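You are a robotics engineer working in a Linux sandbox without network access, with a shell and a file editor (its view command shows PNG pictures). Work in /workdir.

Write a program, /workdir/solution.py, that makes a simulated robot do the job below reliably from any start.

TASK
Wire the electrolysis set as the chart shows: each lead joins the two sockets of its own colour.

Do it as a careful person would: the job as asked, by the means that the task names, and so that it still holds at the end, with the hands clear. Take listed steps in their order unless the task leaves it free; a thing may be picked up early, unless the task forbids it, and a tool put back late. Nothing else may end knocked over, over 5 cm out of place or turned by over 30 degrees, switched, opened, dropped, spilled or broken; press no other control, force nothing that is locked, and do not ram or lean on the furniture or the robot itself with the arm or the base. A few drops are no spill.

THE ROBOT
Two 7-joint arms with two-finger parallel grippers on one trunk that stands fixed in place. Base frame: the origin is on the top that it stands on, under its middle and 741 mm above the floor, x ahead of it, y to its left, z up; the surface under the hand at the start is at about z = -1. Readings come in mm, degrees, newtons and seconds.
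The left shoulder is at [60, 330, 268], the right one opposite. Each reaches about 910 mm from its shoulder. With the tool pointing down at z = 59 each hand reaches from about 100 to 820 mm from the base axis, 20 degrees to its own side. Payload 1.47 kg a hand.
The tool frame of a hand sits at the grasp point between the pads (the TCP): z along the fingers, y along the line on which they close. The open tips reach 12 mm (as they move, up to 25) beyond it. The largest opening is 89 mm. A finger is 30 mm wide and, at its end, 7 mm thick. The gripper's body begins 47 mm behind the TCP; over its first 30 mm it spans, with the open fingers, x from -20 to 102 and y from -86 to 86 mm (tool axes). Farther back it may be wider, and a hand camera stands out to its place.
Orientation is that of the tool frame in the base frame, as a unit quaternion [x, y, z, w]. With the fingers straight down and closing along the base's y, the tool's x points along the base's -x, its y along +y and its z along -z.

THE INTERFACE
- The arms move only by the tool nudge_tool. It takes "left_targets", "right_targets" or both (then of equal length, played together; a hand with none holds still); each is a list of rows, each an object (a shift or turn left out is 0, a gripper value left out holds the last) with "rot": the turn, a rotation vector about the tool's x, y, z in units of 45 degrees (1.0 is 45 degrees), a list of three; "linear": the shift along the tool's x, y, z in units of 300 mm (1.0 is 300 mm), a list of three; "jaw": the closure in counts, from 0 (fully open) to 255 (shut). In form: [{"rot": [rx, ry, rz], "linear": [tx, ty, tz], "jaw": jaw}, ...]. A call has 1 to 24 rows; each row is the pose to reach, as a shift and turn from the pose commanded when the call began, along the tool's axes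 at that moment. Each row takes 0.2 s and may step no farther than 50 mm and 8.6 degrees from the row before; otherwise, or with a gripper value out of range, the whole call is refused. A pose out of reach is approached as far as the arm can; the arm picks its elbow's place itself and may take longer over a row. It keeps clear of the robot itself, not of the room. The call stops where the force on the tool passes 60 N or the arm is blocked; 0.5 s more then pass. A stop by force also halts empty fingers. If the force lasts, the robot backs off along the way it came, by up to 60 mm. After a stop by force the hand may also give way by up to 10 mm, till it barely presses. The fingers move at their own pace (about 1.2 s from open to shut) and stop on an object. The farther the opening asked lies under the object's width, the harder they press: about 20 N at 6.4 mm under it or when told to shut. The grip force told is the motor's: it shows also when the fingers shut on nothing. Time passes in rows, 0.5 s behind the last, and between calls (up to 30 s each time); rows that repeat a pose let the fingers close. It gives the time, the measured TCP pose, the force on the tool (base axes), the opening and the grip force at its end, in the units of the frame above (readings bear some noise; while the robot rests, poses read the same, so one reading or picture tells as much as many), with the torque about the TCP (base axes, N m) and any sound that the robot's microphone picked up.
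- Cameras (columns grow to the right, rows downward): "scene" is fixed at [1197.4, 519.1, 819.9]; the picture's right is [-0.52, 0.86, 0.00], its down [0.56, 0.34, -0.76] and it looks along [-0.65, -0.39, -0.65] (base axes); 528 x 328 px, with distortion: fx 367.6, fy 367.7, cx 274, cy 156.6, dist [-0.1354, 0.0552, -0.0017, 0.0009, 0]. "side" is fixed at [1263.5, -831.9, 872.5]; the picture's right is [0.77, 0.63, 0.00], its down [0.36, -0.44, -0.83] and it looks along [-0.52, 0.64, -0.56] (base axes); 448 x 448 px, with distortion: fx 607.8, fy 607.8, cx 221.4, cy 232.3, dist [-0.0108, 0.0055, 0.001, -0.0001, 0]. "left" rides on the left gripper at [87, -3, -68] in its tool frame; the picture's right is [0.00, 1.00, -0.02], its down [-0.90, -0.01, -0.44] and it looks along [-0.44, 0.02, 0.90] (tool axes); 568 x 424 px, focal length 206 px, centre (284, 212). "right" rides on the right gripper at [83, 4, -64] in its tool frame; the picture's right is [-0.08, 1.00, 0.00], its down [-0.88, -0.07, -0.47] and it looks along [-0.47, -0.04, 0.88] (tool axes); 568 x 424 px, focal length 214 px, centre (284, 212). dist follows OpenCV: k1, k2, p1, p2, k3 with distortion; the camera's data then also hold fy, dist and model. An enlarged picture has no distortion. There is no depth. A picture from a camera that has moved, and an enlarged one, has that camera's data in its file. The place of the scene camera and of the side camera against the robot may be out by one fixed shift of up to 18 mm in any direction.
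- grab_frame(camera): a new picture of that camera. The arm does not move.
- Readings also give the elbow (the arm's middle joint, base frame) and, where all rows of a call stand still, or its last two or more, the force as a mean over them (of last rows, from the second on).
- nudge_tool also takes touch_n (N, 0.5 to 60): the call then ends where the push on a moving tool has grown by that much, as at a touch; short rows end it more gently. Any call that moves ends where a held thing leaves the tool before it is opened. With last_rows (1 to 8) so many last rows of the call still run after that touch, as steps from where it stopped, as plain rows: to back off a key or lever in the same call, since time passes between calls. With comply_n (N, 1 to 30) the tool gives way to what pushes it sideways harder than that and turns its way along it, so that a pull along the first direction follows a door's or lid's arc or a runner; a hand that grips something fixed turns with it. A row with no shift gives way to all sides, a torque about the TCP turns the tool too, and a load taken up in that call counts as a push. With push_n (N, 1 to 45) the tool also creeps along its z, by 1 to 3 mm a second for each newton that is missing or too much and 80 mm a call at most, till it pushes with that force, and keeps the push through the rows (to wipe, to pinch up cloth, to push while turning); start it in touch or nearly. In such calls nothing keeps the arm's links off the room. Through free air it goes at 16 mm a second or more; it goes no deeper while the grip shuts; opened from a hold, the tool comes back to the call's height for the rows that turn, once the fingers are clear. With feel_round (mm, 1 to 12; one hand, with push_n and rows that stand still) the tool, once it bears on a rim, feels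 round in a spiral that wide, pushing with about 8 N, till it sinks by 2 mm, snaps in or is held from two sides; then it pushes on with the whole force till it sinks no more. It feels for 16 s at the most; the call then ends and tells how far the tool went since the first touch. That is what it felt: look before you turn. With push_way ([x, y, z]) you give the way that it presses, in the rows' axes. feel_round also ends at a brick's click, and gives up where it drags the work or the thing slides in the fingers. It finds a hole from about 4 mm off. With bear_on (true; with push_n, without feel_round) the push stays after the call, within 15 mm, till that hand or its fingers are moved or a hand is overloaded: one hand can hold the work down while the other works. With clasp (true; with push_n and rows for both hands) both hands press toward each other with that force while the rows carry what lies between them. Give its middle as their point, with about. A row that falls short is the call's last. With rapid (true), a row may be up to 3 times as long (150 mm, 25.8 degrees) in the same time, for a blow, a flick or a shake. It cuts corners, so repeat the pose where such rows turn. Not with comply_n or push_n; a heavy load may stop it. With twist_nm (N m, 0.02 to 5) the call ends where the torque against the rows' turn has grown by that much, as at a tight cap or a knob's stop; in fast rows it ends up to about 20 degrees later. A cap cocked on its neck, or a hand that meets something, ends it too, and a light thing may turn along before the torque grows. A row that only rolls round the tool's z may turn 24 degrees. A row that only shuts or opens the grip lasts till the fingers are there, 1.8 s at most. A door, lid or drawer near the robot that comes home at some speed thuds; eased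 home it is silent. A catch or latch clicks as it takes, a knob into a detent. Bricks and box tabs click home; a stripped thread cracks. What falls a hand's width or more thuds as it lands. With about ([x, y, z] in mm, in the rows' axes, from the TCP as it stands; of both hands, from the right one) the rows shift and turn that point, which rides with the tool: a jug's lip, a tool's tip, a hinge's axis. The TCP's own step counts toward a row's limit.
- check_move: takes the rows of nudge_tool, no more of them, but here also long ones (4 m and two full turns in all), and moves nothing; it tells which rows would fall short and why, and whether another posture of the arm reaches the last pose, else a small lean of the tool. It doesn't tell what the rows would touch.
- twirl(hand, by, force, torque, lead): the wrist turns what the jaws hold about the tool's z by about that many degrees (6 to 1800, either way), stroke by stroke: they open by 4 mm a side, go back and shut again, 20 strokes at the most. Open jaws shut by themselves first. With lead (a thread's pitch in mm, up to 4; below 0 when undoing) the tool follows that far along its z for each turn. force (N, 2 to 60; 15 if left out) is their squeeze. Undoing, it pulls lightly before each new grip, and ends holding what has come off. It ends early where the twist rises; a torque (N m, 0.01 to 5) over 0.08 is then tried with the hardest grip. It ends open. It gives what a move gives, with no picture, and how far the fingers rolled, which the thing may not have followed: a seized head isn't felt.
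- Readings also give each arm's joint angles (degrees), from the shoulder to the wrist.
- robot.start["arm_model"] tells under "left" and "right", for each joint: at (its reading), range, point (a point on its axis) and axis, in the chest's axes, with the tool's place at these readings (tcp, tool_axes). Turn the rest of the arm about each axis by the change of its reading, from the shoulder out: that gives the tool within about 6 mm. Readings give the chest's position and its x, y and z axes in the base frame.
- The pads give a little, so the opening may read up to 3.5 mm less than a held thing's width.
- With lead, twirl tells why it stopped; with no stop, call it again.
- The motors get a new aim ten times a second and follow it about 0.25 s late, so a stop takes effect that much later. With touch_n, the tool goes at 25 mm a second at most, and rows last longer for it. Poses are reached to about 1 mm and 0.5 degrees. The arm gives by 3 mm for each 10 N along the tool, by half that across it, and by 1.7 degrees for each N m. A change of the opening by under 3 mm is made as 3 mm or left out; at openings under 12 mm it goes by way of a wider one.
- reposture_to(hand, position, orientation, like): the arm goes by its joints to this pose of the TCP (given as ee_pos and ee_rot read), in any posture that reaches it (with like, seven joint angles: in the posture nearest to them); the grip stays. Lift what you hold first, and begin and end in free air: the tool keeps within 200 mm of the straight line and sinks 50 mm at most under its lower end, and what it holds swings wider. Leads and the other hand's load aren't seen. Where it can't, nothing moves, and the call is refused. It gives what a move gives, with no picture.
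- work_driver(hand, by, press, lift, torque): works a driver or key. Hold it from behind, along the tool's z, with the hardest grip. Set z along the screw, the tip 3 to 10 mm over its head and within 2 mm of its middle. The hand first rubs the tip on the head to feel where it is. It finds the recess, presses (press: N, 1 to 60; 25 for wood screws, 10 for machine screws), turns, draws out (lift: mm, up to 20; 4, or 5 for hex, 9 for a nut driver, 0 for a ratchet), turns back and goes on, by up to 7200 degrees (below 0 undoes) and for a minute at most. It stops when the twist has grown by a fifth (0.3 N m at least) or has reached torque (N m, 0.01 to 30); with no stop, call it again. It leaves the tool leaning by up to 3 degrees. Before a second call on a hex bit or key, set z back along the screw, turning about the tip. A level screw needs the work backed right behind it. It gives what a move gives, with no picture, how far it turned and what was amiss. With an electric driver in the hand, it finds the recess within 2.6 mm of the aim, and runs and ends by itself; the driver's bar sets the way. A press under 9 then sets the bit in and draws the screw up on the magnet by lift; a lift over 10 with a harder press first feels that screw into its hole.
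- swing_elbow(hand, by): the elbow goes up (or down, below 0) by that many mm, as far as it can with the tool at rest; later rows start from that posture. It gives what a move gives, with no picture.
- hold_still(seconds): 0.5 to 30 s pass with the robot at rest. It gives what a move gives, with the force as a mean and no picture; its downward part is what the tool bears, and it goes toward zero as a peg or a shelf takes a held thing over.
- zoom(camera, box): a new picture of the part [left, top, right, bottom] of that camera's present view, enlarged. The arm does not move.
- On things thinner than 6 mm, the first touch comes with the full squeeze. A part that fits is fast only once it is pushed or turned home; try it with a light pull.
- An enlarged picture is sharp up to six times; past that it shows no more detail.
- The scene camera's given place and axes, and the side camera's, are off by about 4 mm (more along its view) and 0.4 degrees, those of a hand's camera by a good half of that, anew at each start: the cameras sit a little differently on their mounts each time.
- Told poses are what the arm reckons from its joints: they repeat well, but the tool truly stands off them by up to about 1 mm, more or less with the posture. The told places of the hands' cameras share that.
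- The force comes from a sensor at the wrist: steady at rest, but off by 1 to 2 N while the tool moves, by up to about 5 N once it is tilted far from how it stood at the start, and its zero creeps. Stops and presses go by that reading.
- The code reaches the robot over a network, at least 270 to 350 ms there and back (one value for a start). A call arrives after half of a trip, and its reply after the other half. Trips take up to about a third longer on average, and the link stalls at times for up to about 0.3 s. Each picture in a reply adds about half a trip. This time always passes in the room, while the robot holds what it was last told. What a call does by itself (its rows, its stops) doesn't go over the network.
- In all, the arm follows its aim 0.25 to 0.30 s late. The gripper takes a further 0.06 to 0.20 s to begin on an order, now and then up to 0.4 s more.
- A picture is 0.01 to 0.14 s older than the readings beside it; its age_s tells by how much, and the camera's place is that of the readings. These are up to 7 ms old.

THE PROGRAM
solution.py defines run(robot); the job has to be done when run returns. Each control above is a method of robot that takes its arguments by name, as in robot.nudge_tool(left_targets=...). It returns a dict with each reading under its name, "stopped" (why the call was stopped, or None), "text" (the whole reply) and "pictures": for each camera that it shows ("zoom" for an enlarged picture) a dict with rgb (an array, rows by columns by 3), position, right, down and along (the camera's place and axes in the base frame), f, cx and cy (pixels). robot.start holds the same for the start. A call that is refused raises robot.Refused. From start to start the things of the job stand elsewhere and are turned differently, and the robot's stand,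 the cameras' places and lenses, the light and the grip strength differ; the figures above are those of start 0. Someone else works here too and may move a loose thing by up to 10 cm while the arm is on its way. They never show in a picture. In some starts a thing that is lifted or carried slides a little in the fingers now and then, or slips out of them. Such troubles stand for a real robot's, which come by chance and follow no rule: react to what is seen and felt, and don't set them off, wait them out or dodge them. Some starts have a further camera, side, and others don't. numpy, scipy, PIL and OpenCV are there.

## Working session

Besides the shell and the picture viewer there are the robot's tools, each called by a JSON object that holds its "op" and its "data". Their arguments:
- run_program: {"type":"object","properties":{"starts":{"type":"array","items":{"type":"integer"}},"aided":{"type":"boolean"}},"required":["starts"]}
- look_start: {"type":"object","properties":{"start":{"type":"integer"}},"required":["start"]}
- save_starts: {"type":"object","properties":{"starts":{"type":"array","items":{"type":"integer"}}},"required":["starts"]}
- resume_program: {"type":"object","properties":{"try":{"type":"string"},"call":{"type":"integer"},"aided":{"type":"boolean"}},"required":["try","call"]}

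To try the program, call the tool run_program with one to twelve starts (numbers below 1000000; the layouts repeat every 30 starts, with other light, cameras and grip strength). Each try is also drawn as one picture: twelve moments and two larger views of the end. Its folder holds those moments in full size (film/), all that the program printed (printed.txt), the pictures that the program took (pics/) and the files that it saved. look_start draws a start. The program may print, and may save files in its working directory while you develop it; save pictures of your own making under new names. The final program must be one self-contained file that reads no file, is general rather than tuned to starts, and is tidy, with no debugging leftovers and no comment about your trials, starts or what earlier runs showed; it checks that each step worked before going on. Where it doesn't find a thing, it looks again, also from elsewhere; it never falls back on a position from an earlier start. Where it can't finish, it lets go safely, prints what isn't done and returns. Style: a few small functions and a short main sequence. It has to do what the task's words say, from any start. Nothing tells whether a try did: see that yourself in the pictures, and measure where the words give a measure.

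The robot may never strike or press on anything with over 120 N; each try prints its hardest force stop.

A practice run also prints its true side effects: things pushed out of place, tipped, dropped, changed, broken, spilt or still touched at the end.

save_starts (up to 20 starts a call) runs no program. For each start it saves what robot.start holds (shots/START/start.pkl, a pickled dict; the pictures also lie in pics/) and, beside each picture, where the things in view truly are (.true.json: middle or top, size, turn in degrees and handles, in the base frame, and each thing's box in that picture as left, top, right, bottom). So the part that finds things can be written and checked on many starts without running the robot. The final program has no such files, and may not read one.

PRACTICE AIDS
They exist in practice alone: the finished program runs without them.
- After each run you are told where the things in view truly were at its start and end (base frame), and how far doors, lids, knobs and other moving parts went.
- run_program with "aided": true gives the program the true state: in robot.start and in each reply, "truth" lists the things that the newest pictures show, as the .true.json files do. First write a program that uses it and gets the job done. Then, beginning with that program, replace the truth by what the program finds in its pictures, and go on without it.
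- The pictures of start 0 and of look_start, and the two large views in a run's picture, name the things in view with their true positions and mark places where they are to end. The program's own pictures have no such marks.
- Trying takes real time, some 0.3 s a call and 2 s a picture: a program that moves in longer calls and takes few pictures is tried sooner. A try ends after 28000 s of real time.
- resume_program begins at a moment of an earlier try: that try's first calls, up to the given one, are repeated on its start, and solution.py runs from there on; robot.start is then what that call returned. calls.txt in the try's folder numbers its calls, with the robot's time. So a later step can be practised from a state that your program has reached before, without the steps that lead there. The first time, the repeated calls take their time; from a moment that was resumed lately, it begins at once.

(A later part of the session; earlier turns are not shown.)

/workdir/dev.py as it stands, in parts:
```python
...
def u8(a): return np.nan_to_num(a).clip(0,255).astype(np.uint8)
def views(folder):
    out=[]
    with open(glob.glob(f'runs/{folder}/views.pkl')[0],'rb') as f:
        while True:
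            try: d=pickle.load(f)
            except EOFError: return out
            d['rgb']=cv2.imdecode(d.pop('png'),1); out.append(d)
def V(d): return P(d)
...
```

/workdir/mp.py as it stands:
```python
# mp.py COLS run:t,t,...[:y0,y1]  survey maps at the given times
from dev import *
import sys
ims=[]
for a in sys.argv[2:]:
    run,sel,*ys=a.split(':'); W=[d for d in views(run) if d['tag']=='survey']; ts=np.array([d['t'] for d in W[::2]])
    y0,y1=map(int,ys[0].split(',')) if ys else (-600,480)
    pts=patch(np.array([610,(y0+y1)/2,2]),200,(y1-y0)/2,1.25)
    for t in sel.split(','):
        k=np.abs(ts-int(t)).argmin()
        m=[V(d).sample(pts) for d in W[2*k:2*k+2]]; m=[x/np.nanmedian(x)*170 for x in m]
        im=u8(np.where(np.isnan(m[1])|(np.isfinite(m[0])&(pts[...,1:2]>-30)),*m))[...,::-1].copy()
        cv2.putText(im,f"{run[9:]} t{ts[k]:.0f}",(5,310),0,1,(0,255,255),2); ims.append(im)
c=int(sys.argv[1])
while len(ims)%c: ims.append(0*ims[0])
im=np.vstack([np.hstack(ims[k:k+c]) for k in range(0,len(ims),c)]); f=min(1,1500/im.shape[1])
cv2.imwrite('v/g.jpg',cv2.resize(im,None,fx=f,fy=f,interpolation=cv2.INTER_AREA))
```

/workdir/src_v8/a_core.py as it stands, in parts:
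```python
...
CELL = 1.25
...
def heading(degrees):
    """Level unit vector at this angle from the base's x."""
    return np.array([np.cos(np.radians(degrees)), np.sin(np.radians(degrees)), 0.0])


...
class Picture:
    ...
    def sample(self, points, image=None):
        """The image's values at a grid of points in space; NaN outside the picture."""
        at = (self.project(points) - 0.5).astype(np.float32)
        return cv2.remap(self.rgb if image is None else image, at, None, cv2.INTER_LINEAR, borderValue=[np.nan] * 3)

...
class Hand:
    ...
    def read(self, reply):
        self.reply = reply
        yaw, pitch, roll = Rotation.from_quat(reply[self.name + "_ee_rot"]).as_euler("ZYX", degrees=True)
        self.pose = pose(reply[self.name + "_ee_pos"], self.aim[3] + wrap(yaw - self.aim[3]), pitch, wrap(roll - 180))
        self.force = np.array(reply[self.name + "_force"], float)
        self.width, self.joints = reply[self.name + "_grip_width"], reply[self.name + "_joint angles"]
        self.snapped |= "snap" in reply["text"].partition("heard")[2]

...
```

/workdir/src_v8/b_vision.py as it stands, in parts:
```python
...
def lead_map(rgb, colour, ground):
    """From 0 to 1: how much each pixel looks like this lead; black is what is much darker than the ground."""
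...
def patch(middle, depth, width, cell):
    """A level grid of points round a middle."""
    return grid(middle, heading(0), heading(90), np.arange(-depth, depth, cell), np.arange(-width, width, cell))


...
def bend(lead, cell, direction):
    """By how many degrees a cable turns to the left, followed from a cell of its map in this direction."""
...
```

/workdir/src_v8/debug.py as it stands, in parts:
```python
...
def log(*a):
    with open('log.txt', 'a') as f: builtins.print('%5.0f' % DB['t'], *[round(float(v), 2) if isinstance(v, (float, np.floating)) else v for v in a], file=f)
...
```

View /workdir/runs/034_start67/film.png

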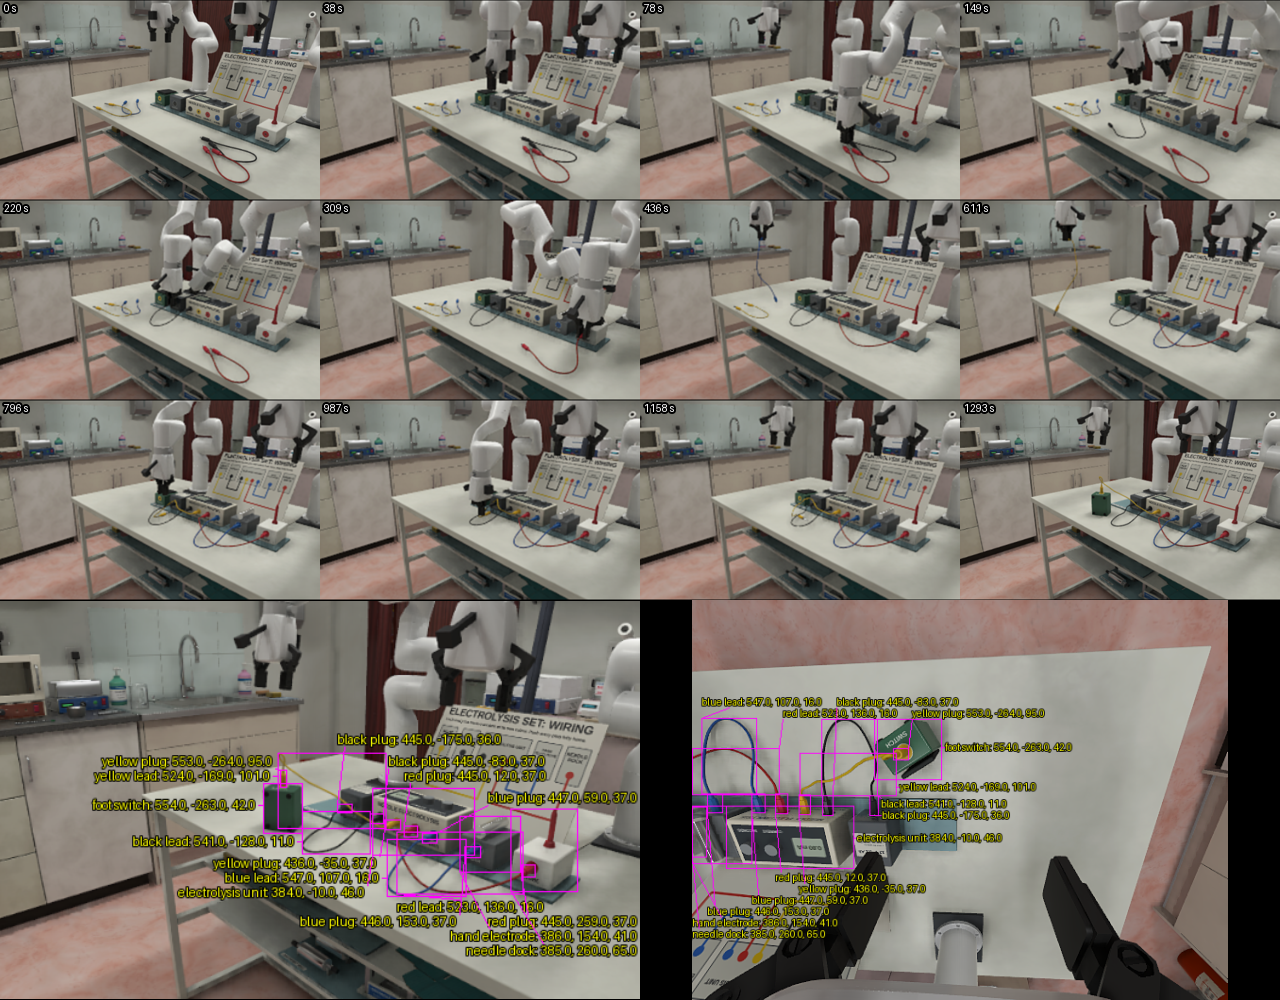

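```bash
cd /workdir && awk '$1>=570 && $1<=790' runs/034_start67/log.txt | grep -v " view " | grep -v " push " | cut -c1-200; python3 mp.py 2 034_start67:576,692,735,786:-520,120
```

```text
  576 plug yellow 0.88 [ 681.2 -443.8    2. ] -90.0 clutter 0.2
  576 plug yellow 0.87 [ 612.5 -448.8    2. ] -80.0 clutter 0.0
  576 PLAN yellow right 3 [ 612.5 -448.8    2. ] True
  584 socket [434.2 -33.7  37.9] -0.45 11.38 0 0.37 0.27
  589 fine 0.92 [ 613.5 -449.2    2. ] -76.0
  598 pinch right [ 611.5 -439.1   21.   103.9   -0.3    0.2] gap 0 width 13.4
  598 tail [ 568. -262.] -1.0
  628 held 0.0 3.61 [-21.5   0.   19.5] 1
  643 backed 7.33 -0.14 [-0.6 -0.8  0.6]
  645 hole [0.  0.3 0. ] 0.25
  657 eased [-0.1  0.1 -0.4] 1.17 -1.13 [-0.9 -0.8 -0.2]
  660 hole [ 0.  -0.9 -0.7] 0.25
  680 eased [1.4 1.  1.1] -0.39 -0.63 [-1.1 -0.7  0.4]
  692 DRAW yellow right [633.8 -30.    2. ] -8.12 200.3 [ 528.8 -165.    -5. ] True
  708 pinch right [632.7 -42.1  20.6  -8.1   0.1   0.3] gap 0 width 2.9
  735 plug yellow 0.78 [ 591.2 -100.     2. ] 20.0 clutter 0.11
  735 PLAN yellow right 0 [ 591.2 -100.     2. ] True
  742 socket [ 432.9 -279.7   37.8] -0.21 11.37 0 0.49 0.49
  748 fine 0.91 [593.8 -99.5   2. ] 24.0
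  756 NOTE land 0 4
  757 pinch right [ 583.4 -103.5   24.4 -153.     0.1    0.1] gap 0 width 13.4
  770   >> right [ 536. -264.  112.  -13.    9.   -0.] touch
  774   >> right [ 558. -268.   73.   -7.    1.    0.] touch
  783 TROUBLE a lead caught on something or slipped out of the fingers
  786 plug yellow 0.87 [ 503.8 -175.     2. ] -180.0 clutter 0.16
  786 PLAN yellow right 0 [ 503.8 -175.     2. ] True
```

View /workdir/v/g.jpg

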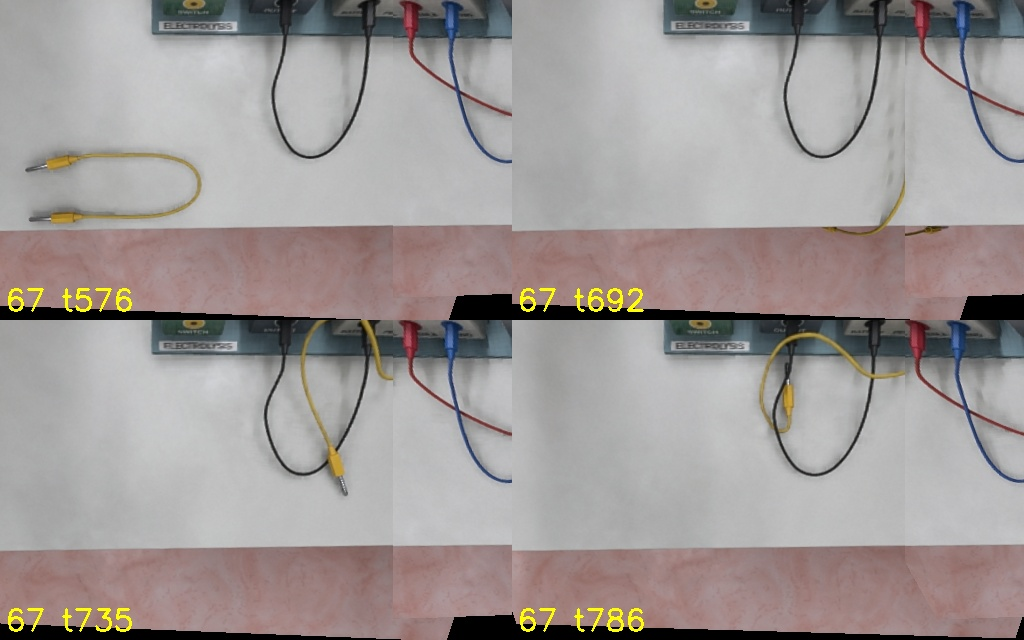

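```bash
cd /workdir && python3 sm.py 034_start6[235] 034_start7* 034_start8* | cut -c1-260
```

```text
== 034_start62 9 steps
230 red l7 (628,232) [land 0 13 land 40 0 shift -3] gap0 w13 held(-21,20,-1) P(14mm,14N,S) e(-0.4,0.2)
753 yel l3 (572,-105) gap0 w13 held(-21,19,0) P(32mm,21N,S) e(-0.2,-0.2) [plugged 1.0 1.0 1.0 1.0 0.5 1.0 1.0 1.0]
== 034_start63 10 steps
238 red l7 (685,206) [land 0 5] gap0 w13 held(-22,25,-1) [T: the red plug sat badly in the fingers]
== 034_start65 9 steps
56 bla r1 (541,72) [land 0 13 land -40 0] gap0 w13 held(-16,22,-11 s0.9) [T: the black plug sat badly in the fingers]
== 034_start72 9 steps
498 blu l6 (584,125) [land 0 4] gap0 w13 held(-22,24,0) [T: the blue plug sat badly in the fingers]
633 yel r0 (584,-462) [land 0 14 land 56 0 shift -2] gap0 w14 held(-20,20,0) P(31mm,6N,S) e(0.7,0.6)
== 034_start73 11 steps
56 bla r2 (609,72) [land 0 4] gap0 w13 held(-22,24,1) [T: the black plug sat badly in the fingers]
303 red l7 (592,-16) [land 0 13 land -28 0 shift -5 shift -2] gap0 w13 held(-18,20,1 s2.4) [T: the red plug sat badly in the fingers]
492 red r4 (626,-44) gap0 w13 held(-20,17,10) [T: the red plug sat badly in the fingers]
629 blu r5 (499,-535) [land 0 12 land -24 0 shift 4 shift 2 shift 1] gap0 w13 held(-18,21,-1) P(13mm,8N,S) e(0.6,-0.4)
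== 034_start75 8 steps
61 bla l2 (524,184) [land 0 4] gap0 w13 held(-23,22,1) P(3mm,13N) e(-1.1,-0.6) P(11mm,19N,S) e(0.4,-0.0)
== 034_start77 14 steps
49 blu f9 (624,-379) gap0 w13 [1 3 8 12 12 12 15 16 15 17 18 21 23] [T: a lead caught on something or slipped out of the fingers]
140 blu f9 (585,-408) gap0 w13 [4 14 24 1 0 0]
936 yel r3 (580,-282) [land 0 18 land 52 4] [T: there was no room for the fingers round a plug]
964 DRAW yel r (590,-220) gap0 w3
== 034_start85 11 steps
58 bla l2 (472,235) [land 0 4] gap0 w13 held(-20,19,2) P(12mm,12N,S) e(0.7,0.2)
157 bla r1 (568,14) [land 0 4] gap0 w13 held(-22,23,1) [T: the black plug sat badly in the fingers]
293 red l7 (540,159) [land 0 13 land -24 0 shift -4] gap0 w13 held(-20,21,-5) P(14mm,11N,S) e(0.4,0.0)
702 yel r0 (659,-331) [land 0 13 land 56 4 land -24 0 shift -4] gap0 w13 held(-22,20,0) P(31mm,17N,S) e(1.4,-0.4)
825 yel l3 (588,6) [land 0 4] gap0 w14 held(-21,24,1) [T: the yellow plug sat badly in the fingers]
== 034_start86 12 steps
48 blu f9 (528,-352) gap0 w13 [2 7 14 18 21 19 18 17 17 17 22 27] [T: a lead caught on something or slipped out of the fingers]
139 blu f9 (446,-379) gap0 w13 [4 9 19 30] [T: a lead caught on something or slipped out of the fingers]
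208 blu f9 (671,-524) gap0 w13 [1 12 31 1 1 1]
746 blu l6 (644,101) [land 0 4] gap0 w13 held(-20,24,-5) [T: the blue plug sat badly in the fingers]
== 034_start87 13 steps
153 bla r1 (572,-112) gap0 w13 held(-21,20,-8) P(3mm,14N) e(0.7,-0.2) P(10mm,17N,S) e(1.6,-1.2)
248 red l7 (681,260) [land 0 13 land 56 0] gap0 w3 [T: the red plug could not be gripped]
289 red l7 (702,304) [land 0 13 land 56 4 land -28 0 shift -6 shift -2] gap0 w13 held(-18,18,7 s2.6) [T: the red plug sat badly in the fingers]
383 red l7 (625,326) gap0 w13 held(-21,17,8) [T: the red plug sat badly in the fingers]
458 DRAW red l (676,145) gap0 w3
== 034_start88 13 steps
470 blu l5 (578,41) gap0 w13 held(-20,14,14) [T: the blue plug sat badly in the fingers]
637 DRAW blu l (528,201) gap0 w0 [T: the blue cable could not be gripped]
658 DRAW blu l (528,194) gap0 w3
688 blu l5 (571,280) [land 0 4] gap0 w13 held(-16,20,-2 s2.0) [T: the blue plug sat badly in the fingers]
```

```bash
cd /workdir && cat > t22.py <<'E'
import re,glob,sys,numpy as np
wrap=lambda a:(a+180)%360-180
num=r'[-\d.e+]+'
n=bad=0
for d in sorted(sum([glob.glob('runs/'+a) for a in sys.argv[1:]],[])):
    try: L=open(d+'/log.txt').read().split('\n')
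    except: continue
    wired={}; cur=None; socks=None
    for i,l in enumerate(L):
        if ' sockets ' in l:
            socks=[np.array([float(v) for v in m.split()]) for m in re.findall(r'\[([^\]]*)\]',l)]
        m=re.search(r'PLAN (\w+) (left|right) (\d) \[([^\]]*)\] (\w+)',l)
        if m: cur=dict(c=m[1],h=m[2],s=int(m[3]),p=np.array([float(v) for v in m[4].split()])[:2],t=l.split()[0],direct=m[5])
        if 'DRAW' in l: cur=None
        m=re.search(r'pinch \w+ \[([^\]]*)\].*width ([\d.]+)',l)
        if m and cur and cur['c'] in wired and float(m[2])>11 and wired[cur['c']]!=cur['s']:
            yaw=float(m[1].split()[3]); a=socks[wired[cur['c']]]+[45,0]; v=cur['p']-a
            th=np.degrees(np.arctan2(v[1],v[0])); dd=wrap(yaw+180); T=1.5*th+wrap(dd-1.5*th)
            s=np.sign(socks[cur['s']][1]-a[1]); need=T-180*s
            n+=1
            nxt=[x for x in L[i+1:i+60]]
            ev=[]
            for x in nxt:
                if 'PLAN' in x or 'DRAW' in x: break
                if 'TROUBLE' in x or 'covered' in x or '>>' in x: ev.append(x[6:60].strip())
            if abs(need-yaw)>90:
                bad+=1; print(d[5:],cur['t'],cur['c'],cur['h'],cur['s'],'chord %.0f len %.0f T %.0f need %.0f used %.0f'%(th,np.linalg.norm(v),T,need,yaw),ev)
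        if ' push ' in l and l.endswith('True') and cur: wired.setdefault(cur['c'],cur['s'])
print(n,bad)
E
python3 t22.py '02[5-9]*' '03*'
```

```text
025_start12 123 black right 1 chord 74 len 222 T 112 need 292 used -68 []
025_start12 414 blue right 6 chord -73 len 260 T -104 need -284 used 76 []
025_start12 446 blue left 6 chord -9 len 89 T -144 need -324 used 36 []
025_start12 586 yellow right 3 chord -59 len 203 T -104 need -284 used 76 []
025_start26 288 black right 1 chord 82 len 207 T 124 need 304 used -56 []
025_start47 748 blue right 6 chord -56 len 226 T -44 need -224 used 136 []
025_start47 785 blue left 6 chord 5 len 86 T -104 need -284 used 76 []
025_start47 939 yellow right 3 chord -23 len 203 T -88 need -268 used 92 []
025_start5 487 blue right 6 chord -67 len 195 T -108 need -288 used 72 []
025_start5 519 blue left 6 chord 3 len 103 T -128 need -308 used 52 []
025_start5 669 yellow right 3 chord -39 len 234 T -76 need -256 used 104 []
026_start13 143 black left 1 chord 53 len 329 T 52 need 232 used -128 []
026_start13 719 red left 7 chord -75 len 40 T -188 need -368 used -8 ['TROUBLE the red plug sat badly in the fingers', '>> heard: thud', '>> heard: thud']
026_start26 344 black right 1 chord 84 len 212 T 124 need 304 used -56 []
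026_start26 651 blue right 6 chord -64 len 262 T -100 need -280 used 80 []
026_start26 685 blue left 6 chord -18 len 112 T -136 need -316 used 44 []
026_start26 840 yellow right 3 chord -24 len 186 T -76 need -256 used 104 []
026_start5 496 blue right 6 chord -67 len 232 T -112 need -292 used 68 []
026_start5 566 blue left 6 chord -4 len 38 T -152 need -332 used 28 []
026_start5 733 yellow right 3 chord -39 len 233 T -76 need -256 used 104 ['>> right [ 640. -140.   66.   25.   -0.    0.] stopp', 'TROUBLE there was no room behind a device']
026_start7 178 black right 1 chord 86 len 193 T 128 need 308 used -52 []
026_start7 501 blue right 6 chord -68 len 244 T -124 need -304 used 56 []
026_start7 536 blue left 6 chord -16 len 109 T -124 need -304 used 56 []
026_start7 695 yellow right 3 chord -40 len 255 T -80 need -260 used 100 []
028_start13 1001 yellow right 3 chord -69 len 117 T -144 need -324 used 36 []
028_start5 606 blue right 6 chord -45 len 179 T -136 need -316 used 44 []
028_start5 641 blue left 6 chord 7 len 96 T -144 need -324 used 36 []
028_start5 830 yellow right 3 chord -68 len 111 T -136 need -316 used 44 []
029_start40 205 black right 2 chord 27 len 224 T -15 need -195 used 165 []
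029_start44 149 black right 1 chord 71 len 54 T 116 need 296 used -64 []
029_start48 156 black left 1 chord 70 len 248 T 104 need 284 used -76 []
029_start52 151 black right 1 chord 54 len 63 T 92 need 272 used -88 []
029_start52 538 blue left 6 chord -60 len 237 T -92 need -272 used 88 []
029_start69 156 black left 1 chord 68 len 281 T 104 need 284 used -76 []
029_start69 200 black right 1 chord 27 len 65 T 108 need 288 used -72 []
029_start69 562 blue right 6 chord -85 len 304 T -120 need -300 used 60 ['>> right [ 546. -102.   58.   36.    0.    0.] stopp', 'TROUBLE a lead caught on something or slipped out of t']
029_start69 709 blue left 6 chord -90 len 138 T -132 need -312 used 48 []
032_start63 1012 blue left 6 chord -74 len 259 T -112 need -292 used 68 []
032_start75 159 black right 1 chord 46 len 134 T 76 need 256 used -104 []
032_start75 558 blue left 6 chord -36 len 65 T -100 need -280 used 80 []
032_start76 151 black right 1 chord 48 len 188 T 100 need 280 used -80 []
032_start79 157 black right 1 chord 33 len 133 T 64 need 244 used -116 []
032_start79 526 blue left 6 chord -19 len 101 T -64 need -244 used 116 []
032_start80 154 black right 1 chord 20 len 77 T 92 need 272 used -88 []
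032_start83 516 blue left 6 chord -49 len 200 T -84 need -264 used 96 []
032_start85 156 black right 1 chord 21 len 100 T 80 need 260 used -100 []
034_start62 564 blue left 5 chord -41 len 174 T 24 need 204 used -156 []
034_start67 735 yellow right 0 chord -31 len 132 T 27 need 207 used -153 ['>> right [ 536. -264.  112.  -13.    9.   -0.] touch', '>> right [ 558. -268.   73.   -7.    1.    0.] touch', 'TROUBLE a lead caught on something or slipped out of t']
034_start67 1192 yellow right 0 chord 6 len 103 T 168 need 348 used -12 []
034_start75 170 black right 1 chord 44 len 124 T 72 need 252 used -108 []
034_start75 545 blue left 6 chord -39 len 66 T -100 need -280 used 80 []
034_start77 996 yellow right 3 chord -98 len 91 T -152 need -332 used 28 []
034_start85 157 black right 1 chord 3 len 104 T 160 need 340 used -20 ['TROUBLE the black plug sat badly in the fingers']
034_start86 746 blue left 6 chord 6 len 178 T -48 need -228 used 132 ['TROUBLE the blue plug sat badly in the fingers']
034_start86 809 blue left 6 chord 32 len 132 T -124 need -304 used 56 []
034_start88 154 black right 1 chord 24 len 116 T 48 need 228 used -132 []
034_start88 688 blue left 5 chord 45 len 82 T 156 need 336 used -24 ['TROUBLE the blue plug sat badly in the fingers']
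197 57
```

```bash
cd /workdir && cat src/b_vision.py; cat mp.py; cat smoke.py; cat t19.py | head -40
```

```text
def grid(origin, across, along, us, vs):
    """Points origin + u * across + v * along, one row for each u."""
    return origin + np.multiply.outer(us, across)[:, None] + np.multiply.outer(vs, along)[None]


def steepest(profiles, places):
    """Where each profile (a row) rises most steeply, and how steep it is there."""
    slope = ndimage.gaussian_filter1d(np.nan_to_num(np.gradient(profiles, axis=-1)), 3, axis=-1)
    return places[slope.argmax(-1)], slope.max(-1)


def meeting_point(starts, ways):
    across = [np.eye(3) - np.outer(w, w) / (w @ w) for w in ways]
    return np.linalg.solve(sum(across), sum(a @ s for a, s in zip(across, starts)))


def eye_from_pads(view, width):
    """The camera's true place in the tool frame, from where it sees the far corners of the open pads."""
    corners, ways = [], []
    span, edge = np.arange(-14, 14, 0.1), np.arange(3, 16, 0.5)
    ahead = heading(180)
    for y in (-width / 2, width / 2):
        seen = corner = np.array([-PAD_FRONT, y, PAD_END])
        for inset in (8, 0):
            for out, other in ((UP, ahead), (ahead, UP)):
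                light = view.sample(grid(seen, -other, out, edge + inset, span)).mean(-1)
                seen = seen + np.median(steepest(light, span)[0]) * out
        corners.append(corner)
        ways.append(seen - view.eye)
    return meeting_point(corners, ways)


def tint(rgb, colour):
    """How strongly each pixel shows this colour: about 0 for greys, over 0.3 on a lead or socket."""
    r, g, b = np.moveaxis(rgb, -1, 0)
    lead = {"red": r - g - np.abs(g - b), "yellow": np.minimum(r, g) - b, "blue": b - np.maximum(r, g)}[colour]
    return np.nan_to_num(lead / (rgb.max(-1) + 15))


def peaks(score, window, least):
    """Indices of the local maxima, the highest first."""
    found = np.argwhere((score == ndimage.maximum_filter(score, window)) & (score > least))
    return sorted(map(tuple, found), key=lambda at: -score[at])


def spokes(yaw, count):
    """Unit vectors round a circle on an upright face that looks along yaw."""
    turn = np.linspace(0, 2 * np.pi, count, endpoint=False)[:, None]
    return np.cos(turn) * heading(yaw + 90) + np.sin(turn) * UP


def disc_image(view, colour):
    """High on a socket's disc, and lower on its light rim."""
    return -np.log(view.rgb.mean(-1) + 20) if colour == "black" else tint(view.rgb, colour)


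def spot_sockets(view, colour, near, yaw, depth, width):
    """(score, place) of each upright disc of this colour, in a level area round near; the best first."""
    points = grid(near, heading(yaw), heading(yaw + 90), np.arange(-depth, depth), np.arange(-width, width))
    image, drops = disc_image(view, colour), []
    for way in spokes(yaw, 16):
        values = [view.sample(points + radius * way, image) for radius in (6.5, 8.5, 11.5, 12.3, 13.1, 14)]
        drops.append(np.nan_to_num(np.min(values[:2], 0) - np.min(values[2:], 0)))
    score = ndimage.gaussian_filter(np.sort(drops, 0)[1:8].mean(0), 0.7)
    found = []
    for at in peaks(score, 21, 0.05):
        disc = np.nanmedian(view.sample(points[at] + 7.5 * spokes(yaw, 16)[None])[0], 0)
        if colour == max(PIN, key=lambda c: 0.15 if c == "black" else tint(disc, c)):
            found.append((score[at], points[at]))
    return found


def fit_socket(views, places, yaw):
    """A socket's centre, the way that it faces and its radius, from its rim in two pictures."""
    radii, eyes, rays = np.arange(8.5, 15, 0.05), [], []
    for view, place in zip(views, places):
        ways = spokes(yaw, 72)
        light = view.sample(place + ways[:, None] * radii[:, None], view.rgb.min(-1))
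        rays += list(place + ways * steepest(light, radii)[0][:, None] - view.eye)
        eyes += [view.eye] * len(ways)
    eyes, rays = np.array(eyes), np.array(rays)

    def misses(guess):
        normal = heading(guess[3])
        hits = eyes + rays * ((guess[:3] - eyes) @ normal / (rays @ normal))[:, None]
        return np.linalg.norm(hits - guess[:3], axis=1) - guess[4]

    fit = least_squares(misses, [*np.mean(places, 0), yaw, 11.5], loss="cauchy", f_scale=0.15)
    return fit.x[:3], fit.x[3], fit.x[4]


def lead_map(rgb, colour, ground):
    """From 0 to 1: how much each pixel looks like this lead; black is what is much darker than the ground."""
    if colour != "black":
        return np.clip((tint(rgb, colour) - 0.08) / 0.17, 0, 1)
    light, smooth = np.nan_to_num(rgb.max(-1)), ndimage.gaussian_filter(np.nan_to_num(rgb), (1, 1, 0))
    grey = np.all([tint(smooth, other) < 0.17 for other in ("red", "yellow", "blue")], 0) & (light > 0)
    return np.clip((np.log((ground + 10) / (light + 10)) - 0.3) / 0.3, 0, 1) * grey


def ground_light(rgb, cell):
    """The brightness of a map of the table without the thin dark things on it."""
    return ndimage.grey_closing(ndimage.gaussian_filter(np.nan_to_num(rgb.max(-1)), 1 / cell), int(36 / cell))


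def match(image, cell, shape, direction):
    """How well a shape fits at each cell of an image.

    A shape is a list of bands along the direction: (weight, from, to, least and most distance from the axis)."""
    ticks = np.arange(-round(44 / cell), round(44 / cell) + 1, dtype=np.float32) * cell
    offsets = grid(0, heading(0), heading(90), ticks, ticks)
    ahead, aside = offsets @ heading(direction), np.abs(offsets @ heading(direction + 90))
    pattern = 0
    for weight, back, front, inner, outer in shape:
        depth = np.minimum(np.minimum(ahead - back, front - ahead), np.minimum(aside - inner, outer - aside))
        inside = np.clip(depth / cell + 0.5, 0, 1)
        pattern = pattern + inside * (weight / inside.sum())
    return cv2.filter2D(image.astype(np.float32), -1, pattern, borderType=cv2.BORDER_CONSTANT)


def spot_plugs(lead, points, cell, allowed):
    """(score, middle of the body, direction of the pin) of each plug in a lead's map; the best first."""
    shape = [(0.3, -13, 13, -1, 3), (0.55, -13, 13, 3, 7), (0.15, -30, -13, -1, 2.3),
             (-0.4, -13, 13, 7.5, 11), (-0.4, 13.5, 19, -1, 8), (-0.3, -26, -14, 5, 9)]
    directions = np.arange(-180, 180, 8 * cell)
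    scores = np.array([match(lead, cell, shape, direction) for direction in directions])
    best, which = scores.max(0), scores.argmax(0)
    return [(best[at], points[at], directions[which[at]]) for at in peaks(best, int(19 / cell), 0.5) if allowed[at]]


def patch(middle, depth, width, cell):
    """A level grid of points round a middle."""
    return grid(middle, heading(0), heading(90), np.arange(-depth, depth, cell), np.arange(-width, width, cell))


def finger_shift(view, width):
    """How far the two screws on the nearer finger appear off their true place, seen from the side (tool frame)."""
    middle, ticks = np.array([0, np.sign(view.eye[1]) * (width / 2 + 8), SCREWS]), np.arange(-22, 22.1, 0.2)
    offsets = grid(0, heading(0), UP, ticks, ticks)
    light, near = np.nan_to_num(view.sample(middle + offsets).mean(-1)), np.linalg.norm(offsets, axis=-1) < 9
    dark = np.clip(1 - light / (np.median(light[near]) + 0.1), 0, 1)
    distance = np.hypot(offsets[..., 0], np.abs(offsets[..., 2]) - 6.1)
    heads, plate = distance < 2.4, (distance > 3) & (distance < 5)
    score = cv2.filter2D(dark, -1, heads / heads.sum() - plate / plate.sum())
    return offsets[near][score[near].argmax()]


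def fit_held_plug(views, colour):
    """How well a held plug fits, its shoulder, its pitch and how much of its pin has a cable lying on it.

    The views are from the side, in the tool frame. What lies behind the plug differs from one to the next,
    so the palest of them shows the plug alone."""
    cell, radius, pitches = 0.25, PIN_RADIUS[colour], np.arange(-24, 25)
    points = grid(0, heading(0), UP, np.arange(-64, 34, cell), np.arange(-4, 44, cell))
    images = np.nan_to_num([view.sample(points) for view in views])
    rgb = np.take_along_axis(images, images.min(-1, keepdims=True).argmax(0)[None], 0)[0]
    finger = (np.abs(points[..., 0]) < 16.5) & (points[..., 2] < FINGER_END + 2)
    leads = {c: np.where(finger, 0.3, lead_map(rgb, c, 5.5 * np.median(rgb[finger]))) for c in PIN}
    slope = np.abs(ndimage.gaussian_filter(np.log(rgb + 20), (1, 1, 0), (0, 1, 0))).max(-1) / cell
    body = [(1.5, 0.3, 2, -1, 6), (-1, -2, -0.3, -1, 6), (0.7, 0.3, 3, 5, 6.3), (-0.7, 0.3, 3, 6.7, 8),
            (0.4, 38, 41, -1, 1.7), (-0.4, 38, 41, 2.5, 4)]
    pin = [(2, 3 - PIN[colour], -0.7, radius - 0.2, radius + 0.2)]
    edges = slope / (slope + 0.3)
    scores = np.array([match(leads[colour], cell, body, p) + match(edges, cell, pin, p) for p in pitches])
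    scores *= (np.abs(points[..., 0] + 24) < 8.5) & (np.abs(points[..., 2] - 18) < 11)
    best, *at = np.unravel_index(scores.argmax(), scores.shape)
    shoulder, pitch = points[tuple(at)], pitches[best]
    behind, below = ((points - shoulder) @ heading(pitch + turn)[[0, 2, 1]] for turn in (0, 90))
    on_pin = (behind > 2 - PIN[colour]) & (behind < -1) & (np.abs(below + radius + 1.8) < 1.2)
    DB['rgb'] = rgb
    return scores.max(), shoulder, pitch, np.sum(np.max(list(leads.values()), 0)[on_pin] > 0.7) * cell ** 2 / 2.4


def spot_hole(view, place, yaw):
    """The middle of the thin bright ring round a socket's hole, and how clear that is."""
    ticks = np.arange(-10, 10.01, 0.1)
    points = grid(place, UP, heading(yaw + 90), ticks, ticks)
    light = np.log(np.nan_to_num(view.sample(points)).min(-1) + 20)
    thin = np.minimum(ndimage.white_tophat(ndimage.gaussian_filter(light, 1), 13), 0.25)
    distance = np.linalg.norm(points - place, axis=-1)
    rings = [np.abs(distance - radius) < 0.2 for radius in np.arange(2.3, 4.8, 0.15)]
    score = np.max([cv2.filter2D(thin, -1, ring / ring.sum()) for ring in rings], 0) * (distance < 5)
    return points.reshape(-1, 3)[score.argmax()], score.max()


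def inner_distance(mask):
    """How far each cell of a map lies inside the mask."""
    return ndimage.distance_transform_edt(np.pad(mask, 1))[1:-1, 1:-1] * CELL


def way_along(mask, start):
    """How far each cell of a map lies from the start cells, going through the mask; 0 where no way leads."""
    way = np.zeros(mask.shape)
    for step in range(1, 300):
        grown = cv2.dilate(start.astype(np.uint8), cv2.getStructuringElement(step % 2, (3, 3))).astype(bool) & mask
        way[grown & ~start], start = step * CELL, grown
    return way


def bend(lead, cell, direction):
    """By how many degrees a cable turns to the left, followed from a cell of its map in this direction."""
    turn, swerves = 0, np.arange(-32, 33, 4)
    for _ in range(28):
        ways = np.array([heading(direction + turn + swerve)[:2] for swerve in swerves])
        seen = ndimage.map_coordinates(lead, (cell + np.multiply.outer(np.arange(3, 13), ways)).T, order=1)
        best = np.argmax(seen.mean(1) - (swerves / 90) ** 2)
        turn, cell = turn + swerves[best], cell + 8 * ways[best]
    return turn


def hull(mask):
    corners = cv2.convexHull(cv2.findNonZero(mask.astype(np.uint8)))
    return cv2.fillConvexPoly(np.zeros(mask.shape, np.uint8), corners, 1) > 0
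# mp.py COLS run:t,t,...[:y0,y1]  survey maps at the given times
from dev import *
import sys
ims=[]
for a in sys.argv[2:]:
    run,sel,*ys=a.split(':'); W=[d for d in views(run) if d['tag']=='survey']; ts=np.array([d['t'] for d in W[::2]])
    y0,y1=map(int,ys[0].split(',')) if ys else (-600,480)
    pts=patch(np.array([610,(y0+y1)/2,2]),200,(y1-y0)/2,1.25)
    for t in sel.split(','):
        k=np.abs(ts-int(t)).argmin()
        m=[V(d).sample(pts) for d in W[2*k:2*k+2]]; m=[x/np.nanmedian(x)*170 for x in m]
        im=u8(np.where(np.isnan(m[1])|(np.isfinite(m[0])&(pts[...,1:2]>-30)),*m))[...,::-1].copy()
        cv2.putText(im,f"{run[9:]} t{ts[k]:.0f}",(5,310),0,1,(0,255,255),2); ims.append(im)
c=int(sys.argv[1])
while len(ims)%c: ims.append(0*ims[0])
im=np.vstack([np.hstack(ims[k:k+c]) for k in range(0,len(ims),c)]); f=min(1,1500/im.shape[1])
cv2.imwrite('v/g.jpg',cv2.resize(im,None,fx=f,fy=f,interpolation=cv2.INTER_AREA))
exec(open('dev.py').read())
import sys
run=sys.argv[1]; W=views(run); b=fake(run,1); used=set(); DB.update(t=0,snap=lambda h:0)
def travel(routes,step=45,width=None,**o):
    for h,s in routes.items():
        h.path(s,step); h.aim=s[-1].copy(); h.pose=s[-1].copy(); h.snapped=True
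        if width is not None: h.width=max(width,13)
    return not (o.get('touch_n')==1.8)
def look(h,*a):
    tag=sys._getframe(1).f_code.co_name
    i=next(i for i,d in enumerate(W) if d['tag']==tag and i not in used); used.add(i); return V(W[i])
_sv=side_views
def side_views(h,v):
    from sv import sides
    _sv(h,v); vs=[s[2] for s in sides([run])[:3]]
    for v in vs: v.eye=v.eye-finger_shift(v,13.3)
    return vs
Hand.look=look
for h in b.hands: del h.look; h.table=b.table; h.force=np.zeros(3); h.width=89
def log(*a):
    if a[0] in('PLAN','DRAW','TROUBLE') or 'NOTE' in a[0]: print(*a)
print(attempt(advance,b,'black',[]),[s.wired for s in b.sockets]); print(attempt(draw_out,b,'red',*loose_lead(b,'red')))
from dev import *
import sys
def bend(lead, cell, direction, trace):
    """By how many degrees a cable turns to the left, followed from a cell of its map in this direction."""
    turn, swerves = 0, np.arange(-32, 33, 4)
    for _ in range(int(280 / 8 / CELL)):
        ways = np.array([heading(direction + turn + swerve)[:2] for swerve in swerves])
        seen = ndimage.map_coordinates(lead, (cell + np.multiply.outer(np.arange(3, 13), ways)).T, order=1).mean(1)
        best = np.argmax(seen - (swerves / 90) ** 2)
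        turn, cell = turn + swerves[best], cell + 8 * ways[best]
        trace.append(cell)
    return turn
ims=[]
for f in sorted(glob.glob('runs/02[4-9]*/views.pkl')):
    run=f.split('/')[1]
    if run[:3] in('026','027'): continue
    try: b=fake(run,1)
    except Exception as e: print(run,e); continue
    im=u8(b.map)[...,::-1].copy()
    for c in PIN:
        lead,plugs=loose_lead(b,c)
        for p,col in zip(plugs[:2],((0,255,0),(255,0,255))):
            tr=[]; t=bend(lead,(p.place-22*heading(p.direction)-b.points[0,0])[:2]/CELL,p.direction+180,tr)
            for q in tr: cv2.circle(im,(int(q[1]),int(q[0])),2,col,-1)
            q=(p.place-b.points[0,0])/CELL
            print(run,c,t,round(p.curl,1),end=' | ')
        print()
    ims.append(im[20:330,100:924])
while len(ims)%3: ims.append(0*ims[0])
im=np.vstack([np.hstack(ims[k:k+3]) for k in range(0,len(ims),3)]); cv2.imwrite('v/g.jpg',cv2.resize(im,None,fx=.7,fy=.7,interpolation=cv2.INTER_AREA))
```

```bash
cd /workdir && cat dev.py; cat > t23.py <<'E'
exec(open('dev.py').read())
import re,sys
ims=[]
for d in sorted(sum([glob.glob('runs/'+a) for a in sys.argv[1:]],[])):
    try: L=open(d+'/log.txt').read().split('\n')
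    except: continue
    wired={}; cur=None; socks=None; W=None
    for i,l in enumerate(L):
        if ' sockets ' in l: socks=[np.array([float(v) for v in m.split()]) for m in re.findall(r'\[([^\]]*)\]',l)]
        m=re.search(r'PLAN (\w+) (left|right) (\d) \[([^\]]*)\] (\w+)',l)
        if m: cur=dict(c=m[1],h=m[2],s=int(m[3]),p=np.array([float(v) for v in m[4].split()]),t=l.split()[0],direct=m[5])
        if 'DRAW' in l: cur=None
        m=re.search(r'pinch \w+ \[([^\]]*)\].*width ([\d.]+)',l)
        if m and cur and cur['c'] in wired and float(m[2])>11 and wired[cur['c']]!=cur['s'] and cur['c'] in('red','yellow'):
            yaw=float(m[1].split()[3]); a=socks[wired[cur['c']]]+[45,0]; v=cur['p'][:2]-a
            th=np.degrees(np.arctan2(v[1],v[0])); dd=wrap(yaw+180); T=1.5*th+wrap(dd-1.5*th)
            s=np.sign(socks[cur['s']][1]-a[1]); need=T-180*s
            if W is None: W=[x for x in views(d[5:]) if x['tag']=='survey']; ts=np.array([x['t'] for x in W[::2]])
            k=np.abs(ts-int(cur['t'])).argmin()
            pts=patch(np.array([590,a[1]+60*s,2]),190,300,1.25)
            mm=[V(x).sample(pts) for x in W[2*k:2*k+2]]; mm=[x/np.nanmedian(x)*160 for x in mm]
            M=np.nan_to_num(np.where(np.isnan(mm[1])|(np.isfinite(mm[0])&(pts[...,1:2]>-30)),*mm))
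            lead=lead_map(M,cur['c'],0)*(pts[...,0]>a[0]-45)
            tau=-bend(lead,(cur['p']-22*heading(dd)-pts[0,0])[:2]/CELL,dd+180)
            T2=wrap(dd-tau)+tau; need2=T2-180*s
            if abs(need-yaw)>90 or abs(need2-yaw)>90:
                im=u8(M)[...,::-1].copy(); cv2.putText(im,f"{d[5:].replace('start','')} {cur['t']} T{T:.0f} / {T2:.0f} ({tau})",(5,295),0,.8,(0,0,0),2); ims.append(im)
while len(ims)%4: ims.append(0*ims[0])
im=np.vstack([np.hstack(ims[k:k+4]) for k in range(0,len(ims),4)]); cv2.imwrite('v/g.jpg',cv2.resize(im,None,fx=.75,fy=.75,interpolation=cv2.INTER_AREA))
E
python3 t23.py '02[5-9]*' '03*'
```

```text
import pickle,glob,numpy as np,cv2,os
np.set_printoptions(precision=2,suppress=True,linewidth=170)
for f in sorted(glob.glob('src/[a-z]_*.py')): exec(compile(open(f).read(),f,'exec'))
def P(d): return Picture(dict(d,position=d['eye'],right=d['frame'][:,0],down=d['frame'][:,1],along=d['frame'][:,2]),d.get('cast',1))
def data(pat='012_*'): return {f.split('start')[1].split('/')[0]:pickle.load(open(f,'rb')) for f in sorted(glob.glob(f'runs/{pat}/data.pkl'))}
def u8(a): return np.nan_to_num(a).clip(0,255).astype(np.uint8)
def views(folder):
    out=[]
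    with open(glob.glob(f'runs/{folder}/views.pkl')[0],'rb') as f:
        while True:
            try: d=pickle.load(f)
            except EOFError: return out
            d['rgb']=cv2.imdecode(d.pop('png'),1); out.append(d)
def V(d): return P(d)
def log(*a): pass
def fake(run,k,wired=()):
    """Bench with the k-th survey of a run."""
    import re
    W=[d for d in views(run) if d['tag']=='survey']; k%=len(W)//2
    b=Bench.__new__(Bench); b.withdraw=lambda *a:0; b.hands=[]
    txt=open(f'runs/{run}/log.txt').read()
    m=re.findall(r'calibrated .*\] (\S+)',txt); b.table=float(m[-1]) if m else -3
    for d,s in zip(W[2*k:2*k+2],(1,-1)):
        h=Hand.__new__(Hand); h.side=s; h.shoulder=np.array([60,330.*s,268]); h.name=d['hand']; h.pose=h.aim=d['pose']; h.cast=np.ones(3); h.look=lambda *a,d=d:V(d); b.hands.append(h)
    b.sockets=[Socket({c[:3]:c for c in PIN}[c],np.array([float(x),float(y),b.table+43]),0) for c,x,y in re.findall(r'(\w\w\w)\[ *(\S+) +(\S+) *\]',''.join(l for l in txt.split('\n') if ' sockets ' in l))]
    for i in wired: b.sockets[i].wired=True
    b.survey((0,b.hands[0].pose[1]-230)); return b
DB={}Traceback (most recent call last):
  File "/workdir/t23.py", line 29, in <module>
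    im=np.vstack([np.hstack(ims[k:k+4]) for k in range(0,len(ims),4)]); cv2.imwrite('v/g.jpg',cv2.resize(im,None,fx=.75,fy=.75,interpolation=cv2.INTER_AREA))
    return _nx.concatenate(arrs, 0, dtype=dtype, casting=casting)
           ~~~~~~~~~~~~~~~^^^^^^^^^^^^^^^^^^^^^^^^^^^^^^^^^^^^^^^
ValueError: need at least one array to concatenate
```

View /workdir/v/g.jpg

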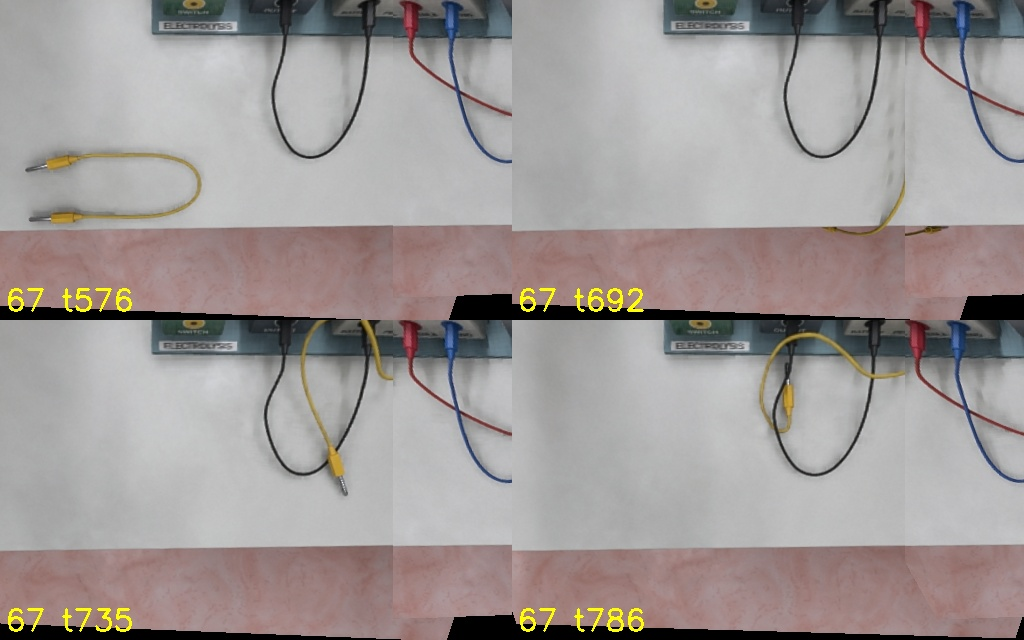

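```bash
cd /workdir && python3 - <<'E'
s=open('t23.py').read()
s=s.replace("while len(ims)%4","        if ' push ' in l and l.endswith('True') and cur: wired.setdefault(cur['c'],cur['s'])\nwhile len(ims)%4")
open('t23.py','w').write(s)
E
python3 t23.py '02[5-9]*' '03*'
```

```text
(no output)
```

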